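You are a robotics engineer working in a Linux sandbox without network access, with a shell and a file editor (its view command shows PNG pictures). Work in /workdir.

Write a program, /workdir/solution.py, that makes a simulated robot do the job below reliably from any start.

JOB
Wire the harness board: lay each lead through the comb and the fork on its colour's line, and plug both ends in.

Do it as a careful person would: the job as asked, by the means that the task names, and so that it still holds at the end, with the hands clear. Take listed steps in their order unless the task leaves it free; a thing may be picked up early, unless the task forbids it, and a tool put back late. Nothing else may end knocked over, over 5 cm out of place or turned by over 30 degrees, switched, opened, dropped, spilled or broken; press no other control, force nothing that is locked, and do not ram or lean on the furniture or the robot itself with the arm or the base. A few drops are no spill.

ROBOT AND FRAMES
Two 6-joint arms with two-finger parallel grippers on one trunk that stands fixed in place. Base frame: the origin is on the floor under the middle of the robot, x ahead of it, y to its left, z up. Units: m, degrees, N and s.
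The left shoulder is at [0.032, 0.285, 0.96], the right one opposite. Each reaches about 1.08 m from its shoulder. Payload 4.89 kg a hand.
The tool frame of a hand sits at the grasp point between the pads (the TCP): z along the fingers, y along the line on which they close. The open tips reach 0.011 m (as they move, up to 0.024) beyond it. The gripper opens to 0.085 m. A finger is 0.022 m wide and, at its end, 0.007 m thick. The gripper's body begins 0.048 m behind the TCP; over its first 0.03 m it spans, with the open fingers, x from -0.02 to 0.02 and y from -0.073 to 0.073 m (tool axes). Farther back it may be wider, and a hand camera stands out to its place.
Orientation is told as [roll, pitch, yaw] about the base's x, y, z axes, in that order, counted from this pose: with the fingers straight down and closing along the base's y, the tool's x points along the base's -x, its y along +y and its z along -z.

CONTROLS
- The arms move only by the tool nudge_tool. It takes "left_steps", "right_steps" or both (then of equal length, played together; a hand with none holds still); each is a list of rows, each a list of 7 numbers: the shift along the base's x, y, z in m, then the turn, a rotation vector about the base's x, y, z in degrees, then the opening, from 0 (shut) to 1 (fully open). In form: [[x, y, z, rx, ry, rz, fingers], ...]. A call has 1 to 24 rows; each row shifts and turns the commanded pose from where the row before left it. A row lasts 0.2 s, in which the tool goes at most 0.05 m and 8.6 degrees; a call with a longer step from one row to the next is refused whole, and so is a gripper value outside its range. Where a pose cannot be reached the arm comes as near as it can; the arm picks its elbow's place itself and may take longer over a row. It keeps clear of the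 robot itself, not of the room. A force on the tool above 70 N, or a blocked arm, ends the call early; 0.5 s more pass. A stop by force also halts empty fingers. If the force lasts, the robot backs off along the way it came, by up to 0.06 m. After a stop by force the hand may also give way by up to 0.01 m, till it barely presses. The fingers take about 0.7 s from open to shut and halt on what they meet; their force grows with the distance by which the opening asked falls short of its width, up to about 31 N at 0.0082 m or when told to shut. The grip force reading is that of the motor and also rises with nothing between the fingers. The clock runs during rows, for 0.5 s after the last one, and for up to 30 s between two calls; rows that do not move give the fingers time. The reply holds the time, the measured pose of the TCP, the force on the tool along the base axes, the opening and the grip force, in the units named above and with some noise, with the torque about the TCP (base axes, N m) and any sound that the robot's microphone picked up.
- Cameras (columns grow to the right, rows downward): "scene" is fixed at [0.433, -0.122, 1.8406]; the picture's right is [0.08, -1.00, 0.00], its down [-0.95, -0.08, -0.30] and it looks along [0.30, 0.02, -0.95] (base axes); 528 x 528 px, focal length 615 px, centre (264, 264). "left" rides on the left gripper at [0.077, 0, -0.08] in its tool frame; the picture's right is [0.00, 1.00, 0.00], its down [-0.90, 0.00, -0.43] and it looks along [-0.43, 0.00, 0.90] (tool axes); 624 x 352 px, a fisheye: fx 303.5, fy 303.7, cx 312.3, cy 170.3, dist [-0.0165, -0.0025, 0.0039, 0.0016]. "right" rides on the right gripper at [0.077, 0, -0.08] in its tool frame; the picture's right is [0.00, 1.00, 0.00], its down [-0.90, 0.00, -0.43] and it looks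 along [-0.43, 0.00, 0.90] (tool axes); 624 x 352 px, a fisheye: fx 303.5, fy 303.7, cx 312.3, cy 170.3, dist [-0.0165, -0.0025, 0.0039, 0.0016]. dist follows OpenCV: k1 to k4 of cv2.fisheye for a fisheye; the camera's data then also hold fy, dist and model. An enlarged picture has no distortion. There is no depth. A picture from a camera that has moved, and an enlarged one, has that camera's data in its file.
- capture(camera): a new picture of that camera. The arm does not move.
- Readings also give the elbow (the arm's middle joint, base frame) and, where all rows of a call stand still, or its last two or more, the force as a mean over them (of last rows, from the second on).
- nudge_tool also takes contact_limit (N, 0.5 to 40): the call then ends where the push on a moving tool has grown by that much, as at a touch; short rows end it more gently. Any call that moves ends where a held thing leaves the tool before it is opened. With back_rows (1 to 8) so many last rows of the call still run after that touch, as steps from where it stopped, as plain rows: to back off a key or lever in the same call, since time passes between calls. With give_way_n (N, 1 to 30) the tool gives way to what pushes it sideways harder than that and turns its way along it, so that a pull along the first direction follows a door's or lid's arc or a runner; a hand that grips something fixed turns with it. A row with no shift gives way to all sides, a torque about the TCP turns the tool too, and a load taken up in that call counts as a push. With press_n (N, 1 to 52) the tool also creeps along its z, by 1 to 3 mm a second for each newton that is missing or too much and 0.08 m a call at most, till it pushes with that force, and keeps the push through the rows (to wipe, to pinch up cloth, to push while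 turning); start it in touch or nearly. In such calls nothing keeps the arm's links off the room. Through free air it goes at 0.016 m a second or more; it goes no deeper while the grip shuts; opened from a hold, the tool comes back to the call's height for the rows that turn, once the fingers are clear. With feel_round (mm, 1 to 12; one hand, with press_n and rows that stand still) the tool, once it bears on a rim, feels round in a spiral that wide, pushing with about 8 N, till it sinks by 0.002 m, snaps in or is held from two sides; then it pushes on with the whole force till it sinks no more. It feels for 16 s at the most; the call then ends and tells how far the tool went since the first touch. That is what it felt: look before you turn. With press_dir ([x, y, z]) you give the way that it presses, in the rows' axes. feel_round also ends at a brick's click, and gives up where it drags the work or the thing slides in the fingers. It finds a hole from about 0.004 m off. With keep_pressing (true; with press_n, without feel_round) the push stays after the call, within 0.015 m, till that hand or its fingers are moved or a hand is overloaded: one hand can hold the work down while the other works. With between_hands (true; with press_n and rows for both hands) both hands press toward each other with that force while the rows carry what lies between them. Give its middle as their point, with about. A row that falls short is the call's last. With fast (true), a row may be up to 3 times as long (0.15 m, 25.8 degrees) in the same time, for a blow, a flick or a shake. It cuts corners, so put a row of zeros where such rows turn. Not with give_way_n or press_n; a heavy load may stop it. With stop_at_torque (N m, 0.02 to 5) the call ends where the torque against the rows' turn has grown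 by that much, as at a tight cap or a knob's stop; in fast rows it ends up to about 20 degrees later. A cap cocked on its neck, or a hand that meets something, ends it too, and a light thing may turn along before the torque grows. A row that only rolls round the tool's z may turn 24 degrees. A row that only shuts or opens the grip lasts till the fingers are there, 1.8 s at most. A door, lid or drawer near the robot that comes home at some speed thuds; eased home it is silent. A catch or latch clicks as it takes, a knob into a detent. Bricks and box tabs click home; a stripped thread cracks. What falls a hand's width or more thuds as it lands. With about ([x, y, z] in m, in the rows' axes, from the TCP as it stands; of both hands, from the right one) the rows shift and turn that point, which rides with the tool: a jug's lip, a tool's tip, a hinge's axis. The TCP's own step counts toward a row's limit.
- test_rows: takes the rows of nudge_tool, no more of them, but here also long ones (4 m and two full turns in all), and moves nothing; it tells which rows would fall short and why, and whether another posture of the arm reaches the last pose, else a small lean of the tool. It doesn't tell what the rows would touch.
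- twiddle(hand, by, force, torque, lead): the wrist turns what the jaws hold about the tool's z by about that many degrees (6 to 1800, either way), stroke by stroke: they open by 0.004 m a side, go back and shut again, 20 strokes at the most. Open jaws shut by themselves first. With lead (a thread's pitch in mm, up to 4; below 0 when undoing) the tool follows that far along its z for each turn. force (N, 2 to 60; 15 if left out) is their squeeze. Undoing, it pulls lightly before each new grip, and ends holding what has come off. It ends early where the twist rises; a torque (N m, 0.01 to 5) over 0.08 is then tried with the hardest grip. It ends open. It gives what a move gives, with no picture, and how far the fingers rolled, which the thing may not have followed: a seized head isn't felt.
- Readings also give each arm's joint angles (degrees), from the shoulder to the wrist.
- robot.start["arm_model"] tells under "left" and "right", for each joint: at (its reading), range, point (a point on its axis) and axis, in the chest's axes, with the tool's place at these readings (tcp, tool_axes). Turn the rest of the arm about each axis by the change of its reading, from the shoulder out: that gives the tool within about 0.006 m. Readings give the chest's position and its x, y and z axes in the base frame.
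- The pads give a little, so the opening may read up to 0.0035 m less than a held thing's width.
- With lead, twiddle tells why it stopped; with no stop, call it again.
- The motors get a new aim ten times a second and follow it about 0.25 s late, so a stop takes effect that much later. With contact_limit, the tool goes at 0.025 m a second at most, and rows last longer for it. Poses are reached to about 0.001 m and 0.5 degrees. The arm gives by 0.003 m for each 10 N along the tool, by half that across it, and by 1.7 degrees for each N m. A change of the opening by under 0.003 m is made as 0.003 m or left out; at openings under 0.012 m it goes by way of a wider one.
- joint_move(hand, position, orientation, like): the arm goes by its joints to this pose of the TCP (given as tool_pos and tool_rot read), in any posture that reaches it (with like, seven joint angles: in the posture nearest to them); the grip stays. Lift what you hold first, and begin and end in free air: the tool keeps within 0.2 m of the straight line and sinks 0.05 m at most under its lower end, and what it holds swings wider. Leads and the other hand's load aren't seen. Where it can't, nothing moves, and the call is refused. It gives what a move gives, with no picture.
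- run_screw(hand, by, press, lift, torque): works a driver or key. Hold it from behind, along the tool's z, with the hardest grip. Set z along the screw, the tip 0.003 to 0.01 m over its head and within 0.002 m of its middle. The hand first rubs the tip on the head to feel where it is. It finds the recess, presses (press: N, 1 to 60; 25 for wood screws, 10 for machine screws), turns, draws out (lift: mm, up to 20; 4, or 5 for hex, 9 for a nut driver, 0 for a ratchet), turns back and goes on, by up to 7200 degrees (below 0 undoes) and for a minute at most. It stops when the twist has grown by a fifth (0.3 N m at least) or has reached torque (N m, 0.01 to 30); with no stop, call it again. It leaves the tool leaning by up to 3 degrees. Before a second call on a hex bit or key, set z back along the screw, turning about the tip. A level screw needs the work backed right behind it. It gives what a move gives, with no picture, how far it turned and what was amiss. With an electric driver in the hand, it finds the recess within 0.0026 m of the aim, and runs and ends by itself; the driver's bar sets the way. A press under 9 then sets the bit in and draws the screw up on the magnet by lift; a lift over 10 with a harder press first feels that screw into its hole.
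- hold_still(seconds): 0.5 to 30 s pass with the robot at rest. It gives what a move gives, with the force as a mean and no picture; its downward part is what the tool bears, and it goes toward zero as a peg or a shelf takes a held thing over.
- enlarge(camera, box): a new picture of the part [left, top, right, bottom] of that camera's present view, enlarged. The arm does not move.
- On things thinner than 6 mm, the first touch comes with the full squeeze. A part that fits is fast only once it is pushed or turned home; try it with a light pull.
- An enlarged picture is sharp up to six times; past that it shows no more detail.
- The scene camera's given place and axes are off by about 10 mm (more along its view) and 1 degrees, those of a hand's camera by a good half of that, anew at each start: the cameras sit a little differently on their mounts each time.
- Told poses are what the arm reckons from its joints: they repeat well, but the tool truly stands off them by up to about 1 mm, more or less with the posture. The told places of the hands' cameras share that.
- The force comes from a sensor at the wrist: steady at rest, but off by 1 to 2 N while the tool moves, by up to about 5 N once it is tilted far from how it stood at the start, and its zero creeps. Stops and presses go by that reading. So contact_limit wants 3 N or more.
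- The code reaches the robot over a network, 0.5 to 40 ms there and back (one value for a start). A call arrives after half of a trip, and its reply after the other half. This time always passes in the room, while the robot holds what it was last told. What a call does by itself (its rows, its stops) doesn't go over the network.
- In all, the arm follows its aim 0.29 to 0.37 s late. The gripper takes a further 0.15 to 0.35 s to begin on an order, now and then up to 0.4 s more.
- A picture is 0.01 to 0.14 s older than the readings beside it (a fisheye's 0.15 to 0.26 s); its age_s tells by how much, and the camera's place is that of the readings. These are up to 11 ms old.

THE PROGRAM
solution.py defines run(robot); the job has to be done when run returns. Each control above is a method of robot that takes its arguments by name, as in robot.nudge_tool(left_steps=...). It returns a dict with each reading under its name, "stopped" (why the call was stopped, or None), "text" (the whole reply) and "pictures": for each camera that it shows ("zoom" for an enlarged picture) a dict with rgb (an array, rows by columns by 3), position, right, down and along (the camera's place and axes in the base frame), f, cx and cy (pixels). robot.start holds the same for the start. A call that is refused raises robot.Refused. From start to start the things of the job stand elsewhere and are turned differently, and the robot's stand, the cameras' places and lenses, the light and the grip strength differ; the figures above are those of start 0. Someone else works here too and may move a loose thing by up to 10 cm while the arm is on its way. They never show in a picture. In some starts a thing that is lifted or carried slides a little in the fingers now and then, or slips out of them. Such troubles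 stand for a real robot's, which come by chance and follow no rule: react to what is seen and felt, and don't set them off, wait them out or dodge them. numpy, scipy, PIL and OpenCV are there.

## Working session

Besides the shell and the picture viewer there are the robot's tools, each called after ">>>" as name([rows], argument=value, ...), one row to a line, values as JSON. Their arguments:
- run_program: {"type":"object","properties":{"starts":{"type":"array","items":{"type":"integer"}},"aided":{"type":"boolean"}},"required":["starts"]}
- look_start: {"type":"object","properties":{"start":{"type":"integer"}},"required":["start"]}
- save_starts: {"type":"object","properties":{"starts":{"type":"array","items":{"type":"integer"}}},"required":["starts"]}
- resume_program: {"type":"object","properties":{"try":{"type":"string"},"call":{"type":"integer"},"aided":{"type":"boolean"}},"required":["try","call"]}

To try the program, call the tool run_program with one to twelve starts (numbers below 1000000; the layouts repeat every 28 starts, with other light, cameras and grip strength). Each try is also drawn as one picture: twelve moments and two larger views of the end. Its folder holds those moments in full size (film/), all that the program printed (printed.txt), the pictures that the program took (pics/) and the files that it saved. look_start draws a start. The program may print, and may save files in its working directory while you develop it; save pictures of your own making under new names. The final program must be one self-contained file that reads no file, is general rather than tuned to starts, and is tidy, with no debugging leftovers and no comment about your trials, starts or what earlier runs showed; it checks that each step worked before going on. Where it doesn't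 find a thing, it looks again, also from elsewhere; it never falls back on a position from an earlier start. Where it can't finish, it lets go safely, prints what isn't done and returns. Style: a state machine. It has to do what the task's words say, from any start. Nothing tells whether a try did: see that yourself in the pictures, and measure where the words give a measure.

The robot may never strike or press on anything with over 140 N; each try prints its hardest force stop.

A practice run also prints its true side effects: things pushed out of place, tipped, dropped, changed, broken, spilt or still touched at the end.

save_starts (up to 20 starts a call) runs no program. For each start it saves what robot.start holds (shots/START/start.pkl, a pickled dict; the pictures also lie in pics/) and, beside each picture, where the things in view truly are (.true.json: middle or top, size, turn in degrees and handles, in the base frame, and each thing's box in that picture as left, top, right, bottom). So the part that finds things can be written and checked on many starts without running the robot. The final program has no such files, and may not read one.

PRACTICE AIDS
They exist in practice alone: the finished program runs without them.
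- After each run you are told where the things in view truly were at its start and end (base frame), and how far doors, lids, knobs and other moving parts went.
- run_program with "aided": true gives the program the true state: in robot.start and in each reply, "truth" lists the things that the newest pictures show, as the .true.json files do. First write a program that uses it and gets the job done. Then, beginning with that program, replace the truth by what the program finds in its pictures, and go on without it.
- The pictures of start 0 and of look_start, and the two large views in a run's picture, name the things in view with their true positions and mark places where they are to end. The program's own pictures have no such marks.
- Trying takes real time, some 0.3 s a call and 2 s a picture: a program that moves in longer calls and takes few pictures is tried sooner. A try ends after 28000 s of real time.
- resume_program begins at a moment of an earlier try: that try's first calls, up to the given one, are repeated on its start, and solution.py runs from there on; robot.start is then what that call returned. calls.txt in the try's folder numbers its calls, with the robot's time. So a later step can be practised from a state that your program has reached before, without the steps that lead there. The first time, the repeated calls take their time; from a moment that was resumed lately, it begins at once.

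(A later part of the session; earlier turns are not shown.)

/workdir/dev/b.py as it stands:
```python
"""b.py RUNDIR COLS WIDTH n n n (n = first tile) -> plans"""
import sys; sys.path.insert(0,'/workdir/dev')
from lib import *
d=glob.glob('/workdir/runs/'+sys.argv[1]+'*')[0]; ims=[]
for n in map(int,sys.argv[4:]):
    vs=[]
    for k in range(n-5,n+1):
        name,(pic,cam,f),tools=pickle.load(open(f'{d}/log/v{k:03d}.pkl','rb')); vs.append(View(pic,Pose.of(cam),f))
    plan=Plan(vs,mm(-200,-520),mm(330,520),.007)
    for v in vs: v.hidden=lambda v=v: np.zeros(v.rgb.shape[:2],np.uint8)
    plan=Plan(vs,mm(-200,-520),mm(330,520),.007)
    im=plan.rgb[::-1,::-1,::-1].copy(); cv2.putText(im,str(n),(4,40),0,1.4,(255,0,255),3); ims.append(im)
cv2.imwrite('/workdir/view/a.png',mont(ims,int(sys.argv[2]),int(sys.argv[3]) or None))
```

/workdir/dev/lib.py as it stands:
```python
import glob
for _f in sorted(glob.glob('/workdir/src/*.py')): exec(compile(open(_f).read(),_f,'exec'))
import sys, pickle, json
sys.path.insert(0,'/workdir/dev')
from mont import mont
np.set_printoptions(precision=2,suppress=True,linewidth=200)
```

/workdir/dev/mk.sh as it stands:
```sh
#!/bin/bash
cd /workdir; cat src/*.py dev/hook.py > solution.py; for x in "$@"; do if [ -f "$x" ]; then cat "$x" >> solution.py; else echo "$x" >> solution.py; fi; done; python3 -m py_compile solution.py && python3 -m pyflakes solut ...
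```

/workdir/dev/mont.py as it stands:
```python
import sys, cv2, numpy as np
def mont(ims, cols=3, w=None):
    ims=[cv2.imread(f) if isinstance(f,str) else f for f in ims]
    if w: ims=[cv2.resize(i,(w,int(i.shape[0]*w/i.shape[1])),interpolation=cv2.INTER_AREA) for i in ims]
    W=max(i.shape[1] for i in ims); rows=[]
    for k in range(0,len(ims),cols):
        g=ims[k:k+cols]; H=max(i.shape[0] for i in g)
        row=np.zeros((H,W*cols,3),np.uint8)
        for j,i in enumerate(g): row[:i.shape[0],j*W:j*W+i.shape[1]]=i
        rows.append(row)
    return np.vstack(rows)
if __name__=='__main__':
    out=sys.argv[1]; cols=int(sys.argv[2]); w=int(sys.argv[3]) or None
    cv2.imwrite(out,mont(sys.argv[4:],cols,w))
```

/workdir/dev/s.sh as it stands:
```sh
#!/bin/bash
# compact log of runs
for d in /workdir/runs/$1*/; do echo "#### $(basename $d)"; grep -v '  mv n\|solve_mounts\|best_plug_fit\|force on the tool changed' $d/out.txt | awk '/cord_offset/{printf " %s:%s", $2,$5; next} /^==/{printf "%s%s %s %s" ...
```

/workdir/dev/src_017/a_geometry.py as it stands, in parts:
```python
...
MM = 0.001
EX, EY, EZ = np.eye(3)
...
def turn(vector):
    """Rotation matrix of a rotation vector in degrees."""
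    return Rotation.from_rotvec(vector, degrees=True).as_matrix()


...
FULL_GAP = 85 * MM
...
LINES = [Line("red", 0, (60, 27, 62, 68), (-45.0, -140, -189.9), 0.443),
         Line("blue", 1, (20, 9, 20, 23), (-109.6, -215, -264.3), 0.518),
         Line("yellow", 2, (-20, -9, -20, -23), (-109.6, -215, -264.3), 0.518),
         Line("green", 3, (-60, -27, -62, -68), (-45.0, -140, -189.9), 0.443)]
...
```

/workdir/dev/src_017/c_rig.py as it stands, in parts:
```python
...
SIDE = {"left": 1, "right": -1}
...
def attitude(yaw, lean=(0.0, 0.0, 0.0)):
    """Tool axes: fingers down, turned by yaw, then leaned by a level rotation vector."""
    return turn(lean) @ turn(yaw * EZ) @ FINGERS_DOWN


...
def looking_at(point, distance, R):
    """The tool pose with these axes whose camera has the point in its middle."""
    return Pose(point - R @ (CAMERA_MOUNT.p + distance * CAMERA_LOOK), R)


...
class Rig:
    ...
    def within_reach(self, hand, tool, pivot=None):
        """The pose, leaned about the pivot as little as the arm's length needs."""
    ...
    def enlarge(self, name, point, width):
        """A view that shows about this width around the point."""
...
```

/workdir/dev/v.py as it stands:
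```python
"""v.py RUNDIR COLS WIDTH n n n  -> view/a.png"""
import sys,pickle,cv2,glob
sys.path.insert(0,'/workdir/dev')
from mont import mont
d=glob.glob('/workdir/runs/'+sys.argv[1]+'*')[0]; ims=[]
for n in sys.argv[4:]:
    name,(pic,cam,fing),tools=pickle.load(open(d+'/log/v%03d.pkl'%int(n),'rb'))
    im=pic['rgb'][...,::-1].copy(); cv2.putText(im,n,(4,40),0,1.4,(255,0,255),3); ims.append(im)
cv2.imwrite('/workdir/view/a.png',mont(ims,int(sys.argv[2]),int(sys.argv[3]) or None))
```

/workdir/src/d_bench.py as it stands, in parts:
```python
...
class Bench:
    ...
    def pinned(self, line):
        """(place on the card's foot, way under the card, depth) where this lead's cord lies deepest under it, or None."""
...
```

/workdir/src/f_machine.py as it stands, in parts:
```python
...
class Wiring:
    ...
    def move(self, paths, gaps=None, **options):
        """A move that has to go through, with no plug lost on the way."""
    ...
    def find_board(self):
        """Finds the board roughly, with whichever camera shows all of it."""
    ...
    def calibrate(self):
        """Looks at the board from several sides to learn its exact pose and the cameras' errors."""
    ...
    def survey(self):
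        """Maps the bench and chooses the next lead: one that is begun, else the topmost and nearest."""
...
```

>>> run_program(starts=[3,5,10,13,1,2,4,6,7,8])

```text
start 3: the program ran to its end; ended at 301 s after 259 calls; force stops 0; side effects: none; picture: runs/018_start3/film.png
truly, at the start (base frame, m): sensor lead middle [1.022, 0.003, 0.745]; lead plug middle [1.082, 0.236, 0.747], turned -10.0 degrees; lead plug middle [0.979, -0.231, 0.747], turned -176.0 degrees; sensor lead middle [1.013, -0.065, 0.743]; lead plug middle [1.008, 0.214, 0.747], turned -7.0 degrees; lead plug middle [1.016, -0.342, 0.747], turned 162.0 degrees; sensor lead middle [0.963, -0.082, 0.743]; lead plug middle [0.953, 0.2, 0.747], turned 2.0 degrees; lead plug middle [0.973, -0.364, 0.747], turned -178.0 degrees; sensor lead middle [0.719, -0.122, 0.743]; lead plug middle [0.724, 0.123, 0.747], turned -1.0 degrees; lead plug middle [0.713, -0.366, 0.747], turned 179.0 degrees
truly, at the end (base frame, m): sensor lead middle [0.996, 0.057, 0.75]; lead plug middle [1.089, 0.24, 0.747], turned 5.0 degrees; lead plug middle [0.784, -0.008, 0.76], turned 89.0 degrees; sensor lead middle [0.831, -0.06, 0.76]; lead plug middle [0.848, 0.192, 0.772], turned 0.0 degrees; lead plug middle [0.851, -0.302, 0.772], turned 180.0 degrees; sensor lead middle [0.83, -0.056, 0.758]; lead plug middle [0.808, 0.192, 0.771], turned 0.0 degrees; lead plug middle [0.805, -0.302, 0.771], turned -180.0 degrees; sensor lead middle [0.772, -0.03, 0.758]; lead plug middle [0.768, 0.192, 0.772], turned 0.0 degrees; lead plug middle [0.76, -0.227, 0.772], turned -180.0 degrees
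red: a place is out of the left hand's reach
red: a place is out of the left hand's reach
red: a place is out of the left hand's reach
red: a place is out of the left hand's reach
red: a place is out of the left hand's reach
red: a place is out of the left hand's reach

start 5: the program ran to its end; ended at 571 s after 426 calls; force stops 0; side effects: none; picture: runs/018_start5/film.png
truly, at the start (base frame, m): sensor lead middle [0.943, -0.073, 0.743]; lead plug middle [0.942, 0.171, 0.747], turned 0.0 degrees; lead plug middle [0.944, -0.318, 0.747], turned -180.0 degrees; sensor lead middle [1.002, -0.056, 0.745]; lead plug middle [0.98, 0.225, 0.747], turned 5.0 degrees; lead plug middle [1.028, -0.335, 0.748], turned 178.0 degrees; sensor lead middle [0.898, 0.051, 0.743]; lead plug middle [0.878, 0.333, 0.747], turned 4.0 degrees; lead plug middle [0.918, -0.23, 0.747], turned -176.0 degrees; sensor lead middle [0.652, 0.053, 0.743]; lead plug middle [0.653, 0.298, 0.747], turned 0.0 degrees; lead plug middle [0.651, -0.191, 0.747], turned 180.0 degrees
truly, at the end (base frame, m): sensor lead middle [0.816, -0.022, 0.761]; lead plug middle [0.838, 0.192, 0.772], turned 0.0 degrees; lead plug middle [0.846, -0.227, 0.772], turned 180.0 degrees; sensor lead middle [0.8, -0.077, 0.77]; lead plug middle [0.798, 0.191, 0.773], turned -1.0 degrees; lead plug middle [0.801, -0.302, 0.772], turned 179.0 degrees; sensor lead middle [0.78, -0.056, 0.759]; lead plug middle [0.758, 0.192, 0.772], turned 0.0 degrees; lead plug middle [0.755, -0.302, 0.772], turned -180.0 degrees; sensor lead middle [0.72, -0.03, 0.759]; lead plug middle [0.718, 0.192, 0.772], turned 0.0 degrees; lead plug middle [0.71, -0.227, 0.772], turned -179.0 degrees
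red: a plug has been pulled out
blue: the cord has come out of a slot
blue: the plug does not sit properly in the fingers
blue: the cord has come out of a slot
board: no loose lead is to be seen

start 10: the program ran to its end; ended at 459 s after 346 calls; force stops 0; side effects: none; picture: runs/018_start10/film.png
truly, at the start (base frame, m): sensor lead middle [1.033, -0.034, 0.744]; lead plug middle [0.983, 0.204, 0.747], turned 1.0 degrees; lead plug middle [1.079, -0.272, 0.747], turned 179.0 degrees; sensor lead middle [1.037, -0.085, 0.743]; lead plug middle [1.023, 0.196, 0.747], turned 4.0 degrees; lead plug middle [1.047, -0.366, 0.747], turned -178.0 degrees; sensor lead middle [0.953, 0.113, 0.743]; lead plug middle [0.938, 0.394, 0.747], turned 3.0 degrees; lead plug middle [0.967, -0.169, 0.747], turned -177.0 degrees; sensor lead middle [0.701, -0.049, 0.743]; lead plug middle [0.705, 0.196, 0.747], turned -1.0 degrees; lead plug middle [0.696, -0.293, 0.747], turned 179.0 degrees
truly, at the end (base frame, m): sensor lead middle [0.868, 0.028, 0.761]; lead plug middle [0.888, 0.242, 0.771], turned 0.0 degrees; lead plug middle [0.896, -0.177, 0.772], turned 179.0 degrees; sensor lead middle [0.826, -0.006, 0.761]; lead plug middle [0.848, 0.242, 0.772], turned 0.0 degrees; lead plug middle [0.851, -0.252, 0.771], turned 180.0 degrees; sensor lead middle [0.83, -0.006, 0.758]; lead plug middle [0.808, 0.242, 0.771], turned -1.0 degrees; lead plug middle [0.805, -0.252, 0.771], turned -180.0 degrees; sensor lead middle [0.767, 0.019, 0.761]; lead plug middle [0.768, 0.242, 0.772], turned 1.0 degrees; lead plug middle [0.76, -0.177, 0.771], turned 180.0 degrees
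green: a plug has slipped out of the fingers
green: the cord has come out of a slot
blue: the cord has come out of a slot
All four leads are wired.

start 13: the program ran to its end; ended at 380 s after 298 calls; force stops 0; side effects: none; picture: runs/018_start13/film.png
truly, at the start (base frame, m): sensor lead middle [0.943, 0.0, 0.743]; lead plug middle [0.943, 0.245, 0.747], turned 0.0 degrees; lead plug middle [0.943, -0.244, 0.747], turned 180.0 degrees; sensor lead middle [0.904, 0.129, 0.744]; lead plug middle [0.86, 0.402, 0.747], turned 16.0 degrees; lead plug middle [1.003, -0.118, 0.747], turned -136.0 degrees; sensor lead middle [0.888, -0.02, 0.743]; lead plug middle [0.883, 0.262, 0.749], turned -1.0 degrees; lead plug middle [0.899, -0.302, 0.747], turned -178.0 degrees; sensor lead middle [0.67, 0.019, 0.743]; lead plug middle [0.666, 0.264, 0.747], turned 1.0 degrees; lead plug middle [0.674, -0.225, 0.747], turned -179.0 degrees
truly, at the end (base frame, m): sensor lead middle [0.822, 0.025, 0.759]; lead plug middle [0.838, 0.242, 0.772], turned 0.0 degrees; lead plug middle [0.846, -0.177, 0.772], turned 180.0 degrees; sensor lead middle [0.788, -0.017, 0.758]; lead plug middle [0.798, 0.242, 0.772], turned 0.0 degrees; lead plug middle [0.801, -0.252, 0.772], turned 180.0 degrees; sensor lead middle [0.781, -0.006, 0.762]; lead plug middle [0.758, 0.242, 0.772], turned 0.0 degrees; lead plug middle [0.755, -0.252, 0.772], turned 180.0 degrees; sensor lead middle [0.72, 0.02, 0.759]; lead plug middle [0.718, 0.242, 0.772], turned 0.0 degrees; lead plug middle [0.71, -0.177, 0.772], turned -180.0 degrees
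yellow: the fingers have missed a plug
All four leads are wired.

start 1: the program ran to its end; ended at 394 s after 306 calls; force stops 0; side effects: none; picture: runs/018_start1/film.png
truly, at the start (base frame, m): sensor lead middle [0.941, -0.028, 0.744]; lead plug middle [0.95, 0.216, 0.747], turned 0.0 degrees; lead plug middle [0.944, -0.271, 0.747], turned -171.0 degrees; sensor lead middle [0.947, 0.042, 0.743]; lead plug middle [0.905, 0.321, 0.747], turned 8.0 degrees; lead plug middle [0.984, -0.237, 0.747], turned -175.0 degrees; sensor lead middle [0.917, -0.155, 0.743]; lead plug middle [0.918, 0.127, 0.747], turned 0.0 degrees; lead plug middle [0.915, -0.437, 0.747], turned 180.0 degrees; sensor lead middle [0.643, -0.072, 0.743]; lead plug middle [0.638, 0.172, 0.747], turned 1.0 degrees; lead plug middle [0.648, -0.317, 0.747], turned -179.0 degrees
truly, at the end (base frame, m): sensor lead middle [0.817, -0.022, 0.762]; lead plug middle [0.838, 0.192, 0.772], turned -1.0 degrees; lead plug middle [0.848, -0.224, 0.774], turned 175.0 degrees; sensor lead middle [0.947, 0.042, 0.743]; lead plug middle [0.905, 0.321, 0.747], turned 8.0 degrees; lead plug middle [0.984, -0.237, 0.747], turned -175.0 degrees; sensor lead middle [0.78, -0.056, 0.758]; lead plug middle [0.758, 0.192, 0.772], turned 0.0 degrees; lead plug middle [0.755, -0.302, 0.771], turned 180.0 degrees; sensor lead middle [0.721, -0.03, 0.758]; lead plug middle [0.718, 0.192, 0.772], turned 1.0 degrees; lead plug middle [0.71, -0.227, 0.771], turned -180.0 degrees; wiring chart middle [1.143, 0.007, 0.873], turned -100.0 degrees
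red: a plug is not where it was
red: stopped in row 1 (right hand): the force on the tool changed by as much as was asked; the commanded pose now lies on the row's line, as far along as the tool got
while putting a plug down: a plug has slipped out of the fingers
red: the lead has been moved
red: the lead has been moved
red: the lead has been moved
red: the lead has been moved

start 2: the program ran to its end; ended at 375 s after 291 calls; force stops 0; side effects: none; picture: runs/018_start2/film.png
truly, at the start (base frame, m): sensor lead middle [0.943, -0.05, 0.743]; lead plug middle [0.943, 0.194, 0.747], turned 0.0 degrees; lead plug middle [0.943, -0.295, 0.747], turned 180.0 degrees; sensor lead middle [1.0, 0.061, 0.743]; lead plug middle [1.02, 0.342, 0.747], turned -4.0 degrees; lead plug middle [0.98, -0.22, 0.747], turned 176.0 degrees; sensor lead middle [0.919, 0.011, 0.744]; lead plug middle [0.976, 0.284, 0.747], turned -3.0 degrees; lead plug middle [0.886, -0.263, 0.747], turned -179.0 degrees; sensor lead middle [0.671, -0.118, 0.743]; lead plug middle [0.669, 0.127, 0.747], turned 0.0 degrees; lead plug middle [0.672, -0.362, 0.747], turned -180.0 degrees
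truly, at the end (base frame, m): sensor lead middle [0.816, -0.021, 0.762]; lead plug middle [0.838, 0.192, 0.772], turned 0.0 degrees; lead plug middle [0.846, -0.227, 0.772], turned 179.0 degrees; sensor lead middle [0.776, -0.056, 0.761]; lead plug middle [0.798, 0.192, 0.772], turned 0.0 degrees; lead plug middle [0.801, -0.302, 0.772], turned 180.0 degrees; sensor lead middle [0.78, -0.056, 0.758]; lead plug middle [0.758, 0.192, 0.772], turned 0.0 degrees; lead plug middle [0.755, -0.302, 0.772], turned -180.0 degrees; sensor lead middle [0.721, -0.03, 0.759]; lead plug middle [0.718, 0.192, 0.772], turned 0.0 degrees; lead plug middle [0.71, -0.227, 0.772], turned -179.0 degrees
All four leads are wired.

start 4: the program ran to its end; ended at 341 s after 258 calls; force stops 0; side effects: none; picture: runs/018_start4/film.png
truly, at the start (base frame, m): sensor lead middle [0.987, 0.038, 0.743]; lead plug middle [1.02, 0.28, 0.747], turned -8.0 degrees; lead plug middle [0.954, -0.204, 0.747], turned 172.0 degrees; sensor lead middle [0.953, -0.089, 0.743]; lead plug middle [0.988, 0.191, 0.747], turned -7.0 degrees; lead plug middle [0.917, -0.369, 0.747], turned 173.0 degrees; sensor lead middle [0.906, 0.095, 0.743]; lead plug middle [0.917, 0.377, 0.747], turned -2.0 degrees; lead plug middle [0.893, -0.187, 0.747], turned 178.0 degrees; sensor lead middle [0.642, 0.04, 0.743]; lead plug middle [0.653, 0.284, 0.747], turned -3.0 degrees; lead plug middle [0.631, -0.205, 0.747], turned 177.0 degrees
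truly, at the end (base frame, m): sensor lead middle [0.819, 0.026, 0.762]; lead plug middle [0.838, 0.241, 0.772], turned -1.0 degrees; lead plug middle [0.846, -0.177, 0.772], turned 180.0 degrees; sensor lead middle [0.775, -0.006, 0.761]; lead plug middle [0.798, 0.242, 0.772], turned 0.0 degrees; lead plug middle [0.801, -0.252, 0.772], turned -180.0 degrees; sensor lead middle [0.78, -0.006, 0.759]; lead plug middle [0.758, 0.242, 0.772], turned 0.0 degrees; lead plug middle [0.755, -0.252, 0.772], turned -180.0 degrees; sensor lead middle [0.721, 0.02, 0.759]; lead plug middle [0.718, 0.242, 0.772], turned 0.0 degrees; lead plug middle [0.71, -0.177, 0.772], turned -180.0 degrees
All four leads are wired.

start 6: the program ran to its end; ended at 435 s after 334 calls; force stops 0; side effects: none; picture: runs/018_start6/film.png
truly, at the start (base frame, m): sensor lead middle [0.993, 0.0, 0.743]; lead plug middle [0.993, 0.244, 0.747], turned 0.0 degrees; lead plug middle [0.993, -0.245, 0.747], turned 180.0 degrees; sensor lead middle [1.023, -0.051, 0.743]; lead plug middle [1.047, 0.229, 0.747], turned -6.0 degrees; lead plug middle [0.994, -0.331, 0.747], turned 167.0 degrees; sensor lead middle [0.948, -0.022, 0.743]; lead plug middle [0.941, 0.26, 0.747], turned 1.0 degrees; lead plug middle [0.954, -0.304, 0.747], turned -179.0 degrees; sensor lead middle [0.712, -0.021, 0.743]; lead plug middle [0.717, 0.224, 0.747], turned -1.0 degrees; lead plug middle [0.707, -0.265, 0.747], turned 179.0 degrees
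truly, at the end (base frame, m): sensor lead middle [0.866, 0.028, 0.761]; lead plug middle [0.887, 0.241, 0.771], turned -3.0 degrees; lead plug middle [0.896, -0.177, 0.772], turned 180.0 degrees; sensor lead middle [0.826, -0.006, 0.761]; lead plug middle [0.848, 0.242, 0.772], turned 0.0 degrees; lead plug middle [0.851, -0.252, 0.772], turned -180.0 degrees; sensor lead middle [0.83, -0.006, 0.758]; lead plug middle [0.808, 0.242, 0.772], turned -1.0 degrees; lead plug middle [0.805, -0.252, 0.772], turned -180.0 degrees; sensor lead middle [0.771, 0.02, 0.759]; lead plug middle [0.768, 0.242, 0.772], turned 0.0 degrees; lead plug middle [0.76, -0.177, 0.772], turned -180.0 degrees
blue: the cord has come out of a slot
blue: the cord has come out of a slot
All four leads are wired.

start 7: the program ran to its end; ended at 405 s after 308 calls; force stops 0; side effects: none; picture: runs/018_start7/film.png
truly, at the start (base frame, m): sensor lead middle [0.991, -0.05, 0.743]; lead plug middle [0.993, 0.194, 0.747], turned 0.0 degrees; lead plug middle [0.98, -0.295, 0.747], turned 174.0 degrees; sensor lead middle [1.006, -0.166, 0.743]; lead plug middle [1.018, 0.116, 0.747], turned -3.0 degrees; lead plug middle [0.993, -0.448, 0.747], turned 177.0 degrees; sensor lead middle [0.957, -0.032, 0.743]; lead plug middle [0.955, 0.25, 0.747], turned 0.0 degrees; lead plug middle [0.958, -0.314, 0.747], turned -180.0 degrees; sensor lead middle [0.697, -0.069, 0.743]; lead plug middle [0.708, 0.175, 0.747], turned -3.0 degrees; lead plug middle [0.686, -0.313, 0.747], turned 177.0 degrees
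truly, at the end (base frame, m): sensor lead middle [0.871, -0.024, 0.759]; lead plug middle [0.889, 0.191, 0.77], turned 1.0 degrees; lead plug middle [0.896, -0.227, 0.772], turned 179.0 degrees; sensor lead middle [0.826, -0.056, 0.761]; lead plug middle [0.848, 0.192, 0.772], turned 0.0 degrees; lead plug middle [0.851, -0.302, 0.772], turned 180.0 degrees; sensor lead middle [0.816, -0.071, 0.758]; lead plug middle [0.808, 0.192, 0.772], turned 0.0 degrees; lead plug middle [0.805, -0.302, 0.772], turned 180.0 degrees; sensor lead middle [0.77, -0.03, 0.759]; lead plug middle [0.768, 0.192, 0.772], turned 0.0 degrees; lead plug middle [0.76, -0.227, 0.772], turned -180.0 degrees
All four leads are wired.

start 8: the program ran to its end; ended at 392 s after 307 calls; force stops 0; side effects: none; picture: runs/018_start8/film.png
truly, at the start (base frame, m): sensor lead middle [0.943, -0.05, 0.743]; lead plug middle [0.943, 0.194, 0.747], turned 0.0 degrees; lead plug middle [0.943, -0.295, 0.747], turned 180.0 degrees; sensor lead middle [1.009, -0.017, 0.743]; lead plug middle [0.998, 0.264, 0.747], turned 2.0 degrees; lead plug middle [1.019, -0.299, 0.747], turned -178.0 degrees; sensor lead middle [0.887, -0.025, 0.743]; lead plug middle [0.886, 0.257, 0.747], turned 0.0 degrees; lead plug middle [0.887, -0.307, 0.747], turned -180.0 degrees; sensor lead middle [0.658, -0.067, 0.743]; lead plug middle [0.67, 0.177, 0.747], turned -3.0 degrees; lead plug middle [0.645, -0.311, 0.747], turned 177.0 degrees
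truly, at the end (base frame, m): sensor lead middle [0.816, -0.022, 0.761]; lead plug middle [0.838, 0.192, 0.772], turned 0.0 degrees; lead plug middle [0.846, -0.227, 0.772], turned 180.0 degrees; sensor lead middle [0.776, -0.056, 0.761]; lead plug middle [0.798, 0.192, 0.771], turned 0.0 degrees; lead plug middle [0.801, -0.302, 0.772], turned 180.0 degrees; sensor lead middle [0.78, -0.056, 0.758]; lead plug middle [0.758, 0.192, 0.772], turned -1.0 degrees; lead plug middle [0.755, -0.302, 0.772], turned -180.0 degrees; sensor lead middle [0.72, -0.03, 0.758]; lead plug middle [0.718, 0.192, 0.772], turned 0.0 degrees; lead plug middle [0.71, -0.227, 0.772], turned -179.0 degrees
red: the plug has slid too far in the fingers
All four leads are wired.
```

```bash
cd /workdir && for s in 5 1 6; do bash dev/s.sh 018_start$s/ ; done 2>&1 | head -0; sed -i 's#runs/$1\*/#runs/$1/#' dev/s.sh; for s in 5 1 6; do bash dev/s.sh 018_start$s ; done; grep -h "| [a-z]" runs/018*/out.txt | awk -F'|' '{print $2}' | sort | uniq -c; grep "pop" runs/018*/out.txt
```

```text
#### 018_start5
 | n0 t0 find_board | n2 t2 calibrate
n14 t16 survey | n21 t20 look green | n24 t25 grasp | n28 t33 carry | n32 t41 plug_junction | n39 t51 lay_comb n42:-3.7 n44:-2.9 | n44 t57 lay_fork n46:3.6 n48:-4.5 n50:0.5 | n50 t62 lay_slack n53:2.6 n53:2.5 n55:2.6 n55:2.3 | n55 t68 plug_holder
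n62 t78 survey | n69 t82 look yellow | n72 t87 grasp | n76 t95 carry | n80 t104 plug_junction | n87 t114 lay_comb n90:-1.2 n92:0.1 | n92 t119 lay_fork n94:-2.4 n96:-2.3 | n96 t123 lay_slack n99:2.5 n99:3.6 n101:2.7 n101:-0.6 | n101 t130 plug_holder
n108 t139 survey | n115 t142 look red | n118 t148 grasp | n122 t155 carry | n126 t164 plug_junction | n133 t173 lay_comb n136:12.8 n138:2.1 n140:2.4 | n140 t180 lay_fork n142:-7.2 n144:2.5 n146:-4.2 | n146 t186 lay_slack n149:-2.3 n149:-0.5 n151:-2.0 n151:-5.1 | n151 t192 plug_holder
     n156  | pop

!! red: a plug has been pulled out
 | n156 t201 recover
n160 t206 survey | n167 t210 look red | n169 t215 grasp | n173 t222 lay_comb n178:10.8 n180:0.6 n182:0.1 | n182 t235 lay_fork n184:-8.3 n186:5.2 n188:-5.3 | n188 t241 lay_slack n191:-2.3 n191:-5.5 n193:-2.0 n193:-4.9 | n193 t247 plug_holder
n200 t257 survey | n207 t260 shift_card
n210 t271 survey | n217 t275 shift_card
n220 t284 survey | n227 t288 shift_card
n230 t297 survey | n237 t301 shift_card | n237 t301 look blue | n240 t307 relocate | n247 t321 look blue | n250 t325 relocate | n257 t338 look blue | n260 t342 grasp | n264 t349 carry | n268 t358 plug_junction | n275 t368 lay_comb n278:-7.9 n280:2.6 n282:1.7 | n282 t375 lay_fork n284:-1.7 n286:-2.4 | n286 t380 lay_slack n289:3.1 n289:-49.5 n291:-0.2 n291:-43.9
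!! blue: the cord has come out of a slot
 | n291 t386 lay_comb
!! blue: the plug does not sit properly in the fingers
 | n292 t386 recover
n296 t392 survey | n316 t419 look blue | n318 t423 grasp | n322 t431 lay_comb n327:3.2 n329:-8.2 n332:-1.2 n334:5.8 n336:2.8 | n336 t449 lay_fork n338:-0.7 n340:5.2 | n340 t453 lay_slack n343:2.3 n343:-57.8 n345:6.6 n345:-48.6
!! blue: the cord has come out of a slot
 | n345 t460 recover
n349 t466 survey | n369 t492 look blue | n371 t496 grasp | n375 t504 lay_comb n380:4.3 n382:-1.7 n384:-3.1 | n384 t517 lay_fork n386:-4.4 n388:3.0 n390:7.5 | n390 t522 lay_slack n393:1.8 n393:-2.3 n395:5.2 n395:-2.7 | n395 t529 plug_holder
n406 t545 survey
!! board: no loose lead is to be seen
 | n426 t571 recover
ABORT

#### 018_start1
 | n0 t0 find_board | n2 t2 calibrate
n14 t16 survey | n21 t20 look green | n24 t24 grasp | n28 t31 carry | n32 t39 plug_junction | n39 t48 lay_comb n42:-3.0 n44:-3.0 | n44 t53 lay_fork n46:4.1 n48:-5.8 n50:1.5 | n50 t58 lay_slack n53:2.5 n53:-1.6 n55:5.0 n55:-1.5 | n55 t64 plug_holder
n62 t74 survey | n69 t77 look yellow | n72 t82 grasp | n76 t89 carry | n80 t98 plug_junction | n87 t107 lay_comb n90:-0.4 n92:0.0 | n92 t112 lay_fork n94:-4.1 n96:-1.0 | n96 t116 lay_slack n99:2.2 n99:2.9 n101:2.9 n101:-1.2 | n101 t122 plug_holder
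n108 t131 survey | n115 t134 look red | n118 t139 grasp | n122 t147 carry | n126 t155 plug_junction | n133 t164 lay_comb n136:11.6 n138:1.8 n140:1.7 | n140 t170 lay_fork n142:-6.1 n144:4.6 n146:-4.1 | n146 t176 lay_slack n149:-4.1 n149:-6.3 n151:-3.1 n151:-4.4 | n151 t182 plug_holder
n158 t192 survey | n178 t217 look red
!! red: a plug is not where it was
 | n184 t227 recover
n184 t227 survey | n204 t253 look red | n210 t262 grasp | n214 t269 recover
     n215 stopped in row 4 (right hand): the held thing left the tool; the commanded pose is now the | None

!! while putting a plug down: a plug has slipped out of the fingers

n218 t274 survey | n238 t299 look red
!! red: the lead has been moved
 | n240 t304 recover
n240 t304 survey | n260 t330 look red
!! red: the lead has been moved
 | n262 t334 recover
n262 t334 survey | n282 t360 look red
!! red: the lead has been moved
 | n284 t364 recover
n284 t364 survey | n304 t390 look red
!! red: the lead has been moved
 | n306 t394 recover
ABORT

#### 018_start6
 | n0 t0 find_board | n2 t3 calibrate
n14 t16 survey | n21 t20 look green | n24 t25 relocate | n31 t38 look green | n34 t42 grasp | n38 t49 carry | n42 t57 plug_junction | n49 t66 lay_comb n52:-3.5 n54:-2.5 | n54 t71 lay_fork n56:3.5 n58:-4.4 n60:0.7 | n60 t77 lay_slack n63:2.9 n63:-0.4 n65:-0.4 n65:0.3 | n65 t83 plug_holder
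n72 t93 survey | n79 t96 look yellow | n82 t101 relocate | n89 t115 look yellow
n91 t118 survey | n98 t122 look yellow | n101 t128 grasp | n105 t135 carry | n109 t143 plug_junction | n116 t153 lay_comb n119:-1.1 n121:0.3 | n121 t158 lay_fork n123:-3.0 n125:-2.1 | n125 t162 lay_slack n128:1.8 n128:2.0 n130:2.8 n130:3.0 | n130 t168 plug_holder
n137 t178 survey | n144 t182 look red | n147 t187 relocate | n154 t201 look red
n156 t204 survey | n163 t208 look red | n166 t213 relocate | n173 t227 look red | n176 t231 grasp | n180 t238 carry | n184 t246 plug_junction | n191 t255 lay_comb n194:13.2 n196:0.7 n198:2.1 | n198 t262 lay_fork n200:-6.7 n202:4.7 n204:-4.1 | n204 t268 lay_slack n207:-2.5 n207:-4.9 n209:-2.7 n209:-5.0 | n209 t274 plug_holder
n216 t284 survey | n223 t288 look blue | n226 t293 relocate | n233 t307 look blue | n236 t311 relocate | n243 t324 look blue | n246 t328 grasp | n250 t336 carry | n254 t344 plug_junction | n261 t353 lay_comb n264:5.6 n266:0.3 n268:1.2 | n268 t360 lay_fork n270:-4.4 n272:-0.3 n274:-1.7 | n274 t365 lay_slack n277:None n277:-7.5 n279:None n279:-1.2
!! blue: the cord has come out of a slot
 | n279 t372 lay_comb n283:2.1 n285:2.6 | n285 t379 lay_fork n287:-4.2 n289:-0.1 n291:-1.1 | n291 t385 lay_slack n294:-21.6 n294:-8.1 n296:-7.2 n296:-1.2
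!! blue: the cord has come out of a slot
 | n296 t391 lay_comb n300:5.8 n302:-0.4 n304:0.9 | n304 t400 lay_fork n306:-4.7 n308:-0.4 n310:-1.3 | n310 t406 lay_slack n313:-2.5 n313:-7.4 n315:-1.7 n315:-1.4 | n315 t412 plug_holder
n322 t422 survey | n329 t425 inspect n331:2.5 n331:3.8 n331:-2.3 n331:-7.3 n331:2.6 n331:0.5 n331:-2.3 n331:-0.4 n333:2.8 n333:3.1 n333:-2.0 n333:-4.1 n333:3.0 n333:-1.4 n333:-2.1 n333:-4.1
!! All four leads are wired.

end n334 t435 cpu 21

      1  pop
     77  snap
runs/018_start5/out.txt:     n156  | pop
```

```bash
cd /workdir && sed -n '/== n151 /,/== n167 /p' runs/018_start5/out.txt | cut -c1-200; sed -n '/== n207 /,/== n237 t301 look/p' runs/018_start5/out.txt | cut -c1-200; sed -n '/== n151 /,/== n178 /p' runs/018_start1/out.txt | cut -c1-200 | head -20; python3 dev/b.py 018_start5 3 700 167 207 217 227 237 303; cp view/a.png view/b.png; python3 dev/b.py 018_start1 2 800 165 191
```

```text
== n151 t192 plug_holder red
     best_plug_fit n152 [ -0.6   4.2 -18.9   0.3  -0.   -0.2] share 0.84
       mv n153 r [  67.9 -160.    38.7] err [0.3 0.3 0.2] F [ 0.3 -0.1 -0.1] gap 17.9
     n154 stopped in row 14 (right hand): the force on the tool changed by as much as was asked; the | snap
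       mv n154 r [  67.2 -174.1   38.6] err [-0.4 13.2  0.1] F [ 0.2  1.8 -0.6] gap 17.9
       mv n155 r [  67.4 -173.7   38.1] err [-0.2 -2.6 -0.4] F [-3.1 -2.2  0.3] gap 17.9
     n156  | pop
       mv n156 r [  67.9 -150.    38.6] err [ 0.3 -0.7  0.1] F [ 0.4 -0.1  0. ] gap 17.9
!! red: a plug has been pulled out
== n156 t201 recover red
       mv n157 r [  69.3 -155.8   41.7] err [ 0.   0.2 -0.2] F [ 0.3  0.3 -0.2] gap 17.9
       mv n158 r [  69.7 -155.7   25.5] err [0.4 0.2 1.1] F [-0.1  0.2  2.1] gap 17.9
       mv n159 r [  69.6 -155.6   24.6] err [-0.1  0.1 -0.9] F [0.2 0.3 0.3] gap 42.0
       mv n160 r [  69.9 -155.5   84.6] err [ 0.3  0.2 -0.4] F [0.7 0.5 0. ] gap 42.0
== n160 t206 survey red
       mv n161 l [-398.6  549.4  299.7] err [-0.  -1.   0.4] F [0.7 0.4 0.1] gap 24.1 r [-400.6 -450.4  298.4] err [-1.  -0.8 -0.9] F [ 0.5  0.3 -0.3] gap 24.8
   bench {'red': ([[95, -157, -90]], 0.0), 'blue': ([[202, 274, 96], [251, -286, -93]], 0.0)}
== n167 t210 look red
== n207 t260 shift_card blue
       mv n208 r [ 206.9 -153.8   38.8] err [ 0.3 -0.8  0.4] F [-1.1 -0.6 -0.4] gap 0.0
       mv n209 r [ 271.2 -167.7   39.3] err [-0.2  0.6  0.9] F [-2.8  0.6  1.4] gap 0.0
       mv n210 r [ 207.3 -152.8  121.8] err [ 0.7  0.2 -1.6] F [-1.2  0.2 -0.9] gap 0.0
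== n210 t271 survey blue
       mv n211 l [-398.5  550.5  299.9] err [0.1 0.1 0.6] F [0.4 0.4 0.5] gap 24.1 r [-399.5 -449.3  300.6] err [0.1 0.3 1.3] F [-0.1 -0.1  0.1] gap 24.8
   bench {'blue': ([[203, 253, 90], [277, -289, -111]], 0.0)}
== n217 t275 shift_card blue
       mv n218 r [ 253.1 -168.8   37.8] err [-0.1 -0.   0.3] F [-1.3  0.1 -0.4] gap 0.0
       mv n219 r [ 289.9 -172.9   38.5] err [-0.7 -0.2  1. ] F [-2.2  0.5  1.1] gap 0.0
       mv n220 r [ 253.8 -168.6  121.2] err [ 0.6  0.2 -1.3] F [-1.2 -0.3 -0.5] gap 0.0
== n220 t284 survey blue
       mv n221 l [-398.2  550.7  300. ] err [0.4 0.3 0.7] F [1.  0.3 0.1] gap 24.1 r [-399.  -449.1  299.4] err [0.6 0.5 0.1] F [ 0.4 -0.4  0.3] gap 24.8
   bench {'blue': ([[203, 243, 90], [306, -294, -105]], 0.0)}
== n227 t288 shift_card blue
       mv n228 r [ 272.  -174.9   38. ] err [-0.5 -1.1  1. ] F [-1.3 -0.1  0.1] gap 0.0
       mv n229 r [ 297.  -175.    37.8] err [-0.2 -0.2  0.8] F [-3.   0.2  1.3] gap 0.0
       mv n230 r [ 273.4 -174.   120.3] err [ 0.9 -0.2 -1.7] F [-1.5  0.1 -0.9] gap 0.0
== n230 t297 survey blue
       mv n231 l [-398.3  550.6  299.9] err [0.3 0.2 0.6] F [0.5 0.2 0.1] gap 24.1 r [-400.5 -449.7  299.2] err [-0.9 -0.1 -0.1] F [0.2 0.3 0.2] gap 24.8
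   bench {'blue': ([[203, 240, 93], [312, -295, -108]], 0.0)}
== n237 t301 shift_card blue
== n237 t301 look blue
== n151 t182 plug_holder red
     best_plug_fit n152 [  0.4   3.9 -19.7   2.7  -0.5   0.1] share 0.86
       mv n153 r [  68.2 -160.3   39.7] err [ 0.  -0.   0.1] F [ 0.6 -0.6 -0.7] gap 17.9
     n154 stopped in row 14 (right hand): the force on the tool changed by as much as was asked; the | snap
       mv n154 r [  68.2 -174.6   39.5] err [ 0.1 12.7 -0.1] F [ 0.3  1.6 -1. ] gap 17.9
       mv n155 r [  68.4 -173.8   39. ] err [ 0.3 -2.2 -0.6] F [-0.3 -4.5 -1.8] gap 17.9
       mv n156 r [  68.3 -173.8   39. ] err [ 0.2 -0.4 -0.6] F [ 0.3 -0.7 -0.7] gap 17.9
       mv n157 r [  68.3 -173.8   39.1] err [-0.  -0.   0.1] F [ 0.3 -0.5 -0.7] gap 27.2
       mv n158 r [  67.9 -175.    85.1] err [-0.4 -0.2  0.1] F [ 0.6 -0.8  0.1] gap 26.8
== n158 t192 survey red
       mv n159 l [-396.1  549.4  297. ] err [ 0.2 -0.7 -0.1] F [-0.2 -0.4 -0.1] gap 24.1 r [-398.4 -449.6  296.7] err [-0.5  0.2 -0.4] F [ 0.4 -0.3 -1.1] gap 24.1
   bench {'blue': ([[127, 371, 96], [206, -188, -84]], 0.0)}
       mv n166 l [ 96.1 399.5 299.7] err [ 0.2 -0.5  0.8] F [-0.3 -0.5 -0.3] gap 24.1
       mv n168 l [ 50.8  23.9 278.2] err [-0.3  0.9 -0.1] F [-0.4  0.2  0.1] gap 24.1
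       mv n170 r [  96.5 -400.2  299.6] err [ 0.5 -0.2  0.7] F [ 0.2 -0.8 -0.7] gap 24.1
       mv n172 l [-204.4  400.5  298.9] err [-0.3  0.5 -0. ] F [-0.2 -0.4 -0. ] gap 24.1
       mv n174 l [-203.1   -0.8  298.7] err [ 1.  -0.8 -0.2] F [-0.1 -0.3 -0. ] gap 24.1
       mv n176 r [-204.1 -400.7  298.3] err [-0.1 -0.7 -0.6] F [ 0.5  0.3 -0.6] gap 24.1
       mv n178 l [-396.7  549.7  296.2] err [-0.4 -0.4 -0.9] F [-0.3 -0.4 -0.1] gap 24.1 r [-398.2 -449.1  297.9] err [-0.3  0.7  0.8] F [ 0.5 -1.1 -0.5] gap 24.1
   bench {'red': ([[68, -178, -99]], 0.0), 'blue': ([[128, 370, 99], [206, -189, -84]], 0.0)}Traceback (most recent call last):
  File "/workdir/dev/b.py", line 8, in <module>
    name,(pic,cam,f),tools=pickle.load(open(f'{d}/log/v{k:03d}.pkl','rb')); vs.append(View(pic,Pose.of(cam),f))
                                       ~~~~^^^^^^^^^^^^^^^^^^^^^^^^^^^^^^
FileNotFoundError: [Errno 2] No such file or directory: '/workdir/runs/018_start10/log/v160.pkl'
```

View /workdir/view/b.png

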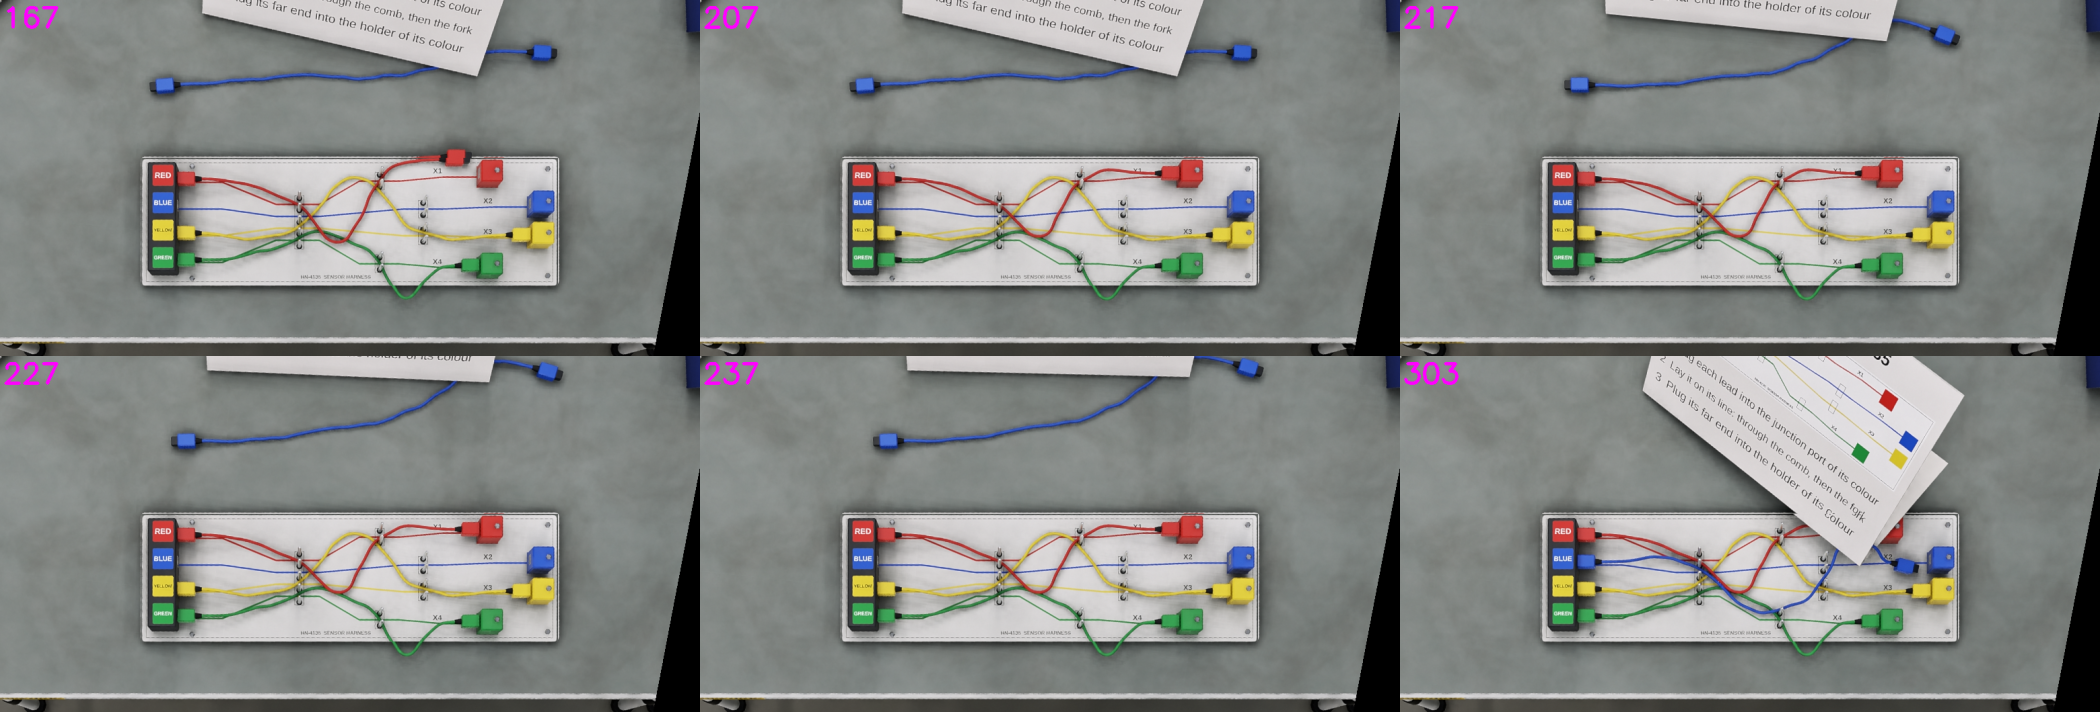

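```bash
cd /workdir && sed -i "s#glob.glob('/workdir/runs/'+sys.argv\[1\]+'\*')\[0\]#'/workdir/runs/'+sys.argv[1]#" dev/v.py dev/b.py && cat > dev/x6.py <<'EOF'
def MAIN(w):
    w.find_board(); w.calibrate(); w.survey()
    line=next(l for l in LINES if w.bench.pinned(l)); w.line=line
    place,inward,depth=w.bench.pinned(line); hand='left' if place[1]>0 else 'right'; s=SIDE[hand]
    corner=w.bench.card_foot[hand=='left']
    for tgt,yaw,lean,dist in ((corner+20*MM*inward,-60*s,25,.2),(corner+20*MM*inward,-45*s,40,.2),(corner-70*MM*s*EY,0,45,.2),(corner-70*MM*s*EY,50*s,40,.2)):
        way=turn(yaw*EZ)@EX
        R=attitude(yaw,lean*np.cross(way,EZ))
        p=w.rig.within_reach(hand,looking_at(tgt,dist,R),tgt)
        w.move({hand:[p]},{hand:FULL_GAP},settle=2)
        w.rig.enlarge(hand,tgt,.1)
EOF
dev/mk.sh dev/x6.py
```

```text
(no output)
```

>>> run_program(starts=[3,5])

```text
start 3: the program ran to its end; ended at 33 s after 29 calls; force stops 0; side effects: none; picture: runs/019_start3/film.png
truly, at the start (base frame, m): sensor lead middle [1.022, 0.003, 0.745]; lead plug middle [1.082, 0.236, 0.747], turned -10.0 degrees; lead plug middle [0.979, -0.231, 0.747], turned -176.0 degrees; sensor lead middle [1.013, -0.065, 0.743]; lead plug middle [1.008, 0.214, 0.747], turned -7.0 degrees; lead plug middle [1.016, -0.342, 0.747], turned 162.0 degrees; sensor lead middle [0.963, -0.082, 0.743]; lead plug middle [0.953, 0.2, 0.747], turned 2.0 degrees; lead plug middle [0.973, -0.364, 0.747], turned -178.0 degrees; sensor lead middle [0.719, -0.122, 0.743]; lead plug middle [0.724, 0.123, 0.747], turned -1.0 degrees; lead plug middle [0.713, -0.366, 0.747], turned 179.0 degrees
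truly, at the end (base frame, m): sensor lead middle [1.022, 0.003, 0.745]; lead plug middle [1.082, 0.236, 0.747], turned -10.0 degrees; lead plug middle [0.979, -0.231, 0.747], turned -176.0 degrees; sensor lead middle [1.013, -0.065, 0.743]; lead plug middle [1.008, 0.214, 0.747], turned -7.0 degrees; lead plug middle [1.016, -0.342, 0.747], turned 162.0 degrees; sensor lead middle [0.963, -0.082, 0.743]; lead plug middle [0.953, 0.2, 0.747], turned 2.0 degrees; lead plug middle [0.973, -0.364, 0.747], turned -178.0 degrees; sensor lead middle [0.719, -0.122, 0.743]; lead plug middle [0.724, 0.123, 0.747], turned -1.0 degrees; lead plug middle [0.713, -0.366, 0.747], turned 179.0 degrees; wiring chart middle [1.151, -0.038, 0.873], turned -89.0 degrees

start 5: the program ran to its end; ended at 34 s after 29 calls; force stops 0; side effects: none; picture: runs/019_start5/film.png
truly, at the start (base frame, m): sensor lead middle [0.943, -0.073, 0.743]; lead plug middle [0.942, 0.171, 0.747], turned 0.0 degrees; lead plug middle [0.944, -0.318, 0.747], turned -180.0 degrees; sensor lead middle [1.002, -0.056, 0.745]; lead plug middle [0.98, 0.225, 0.747], turned 5.0 degrees; lead plug middle [1.028, -0.335, 0.748], turned 178.0 degrees; sensor lead middle [0.898, 0.051, 0.743]; lead plug middle [0.878, 0.333, 0.747], turned 4.0 degrees; lead plug middle [0.918, -0.23, 0.747], turned -176.0 degrees; sensor lead middle [0.652, 0.053, 0.743]; lead plug middle [0.653, 0.298, 0.747], turned 0.0 degrees; lead plug middle [0.651, -0.191, 0.747], turned 180.0 degrees
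truly, at the end (base frame, m): sensor lead middle [0.943, -0.073, 0.743]; lead plug middle [0.942, 0.171, 0.747], turned 0.0 degrees; lead plug middle [0.944, -0.318, 0.747], turned -180.0 degrees; sensor lead middle [1.002, -0.056, 0.745]; lead plug middle [0.98, 0.225, 0.747], turned 5.0 degrees; lead plug middle [1.028, -0.335, 0.748], turned 178.0 degrees; sensor lead middle [0.898, 0.051, 0.743]; lead plug middle [0.878, 0.333, 0.747], turned 4.0 degrees; lead plug middle [0.918, -0.23, 0.747], turned -176.0 degrees; sensor lead middle [0.652, 0.053, 0.743]; lead plug middle [0.653, 0.298, 0.747], turned 0.0 degrees; lead plug middle [0.651, -0.191, 0.747], turned 180.0 degrees; wiring chart middle [1.136, -0.057, 0.873], turned -103.0 degrees
```

```bash
cd /workdir && python3 dev/v.py 019_start3 4 450 23 25 27 29 && cp view/a.png view/b.png && python3 dev/v.py 019_start5 4 450 23 25 27 29 && python3 -c "
import cv2,numpy as np
cv2.imwrite('view/a.png',np.vstack([cv2.imread('view/b.png'),cv2.imread('view/a.png')]))"
```

```text
(no output)
```

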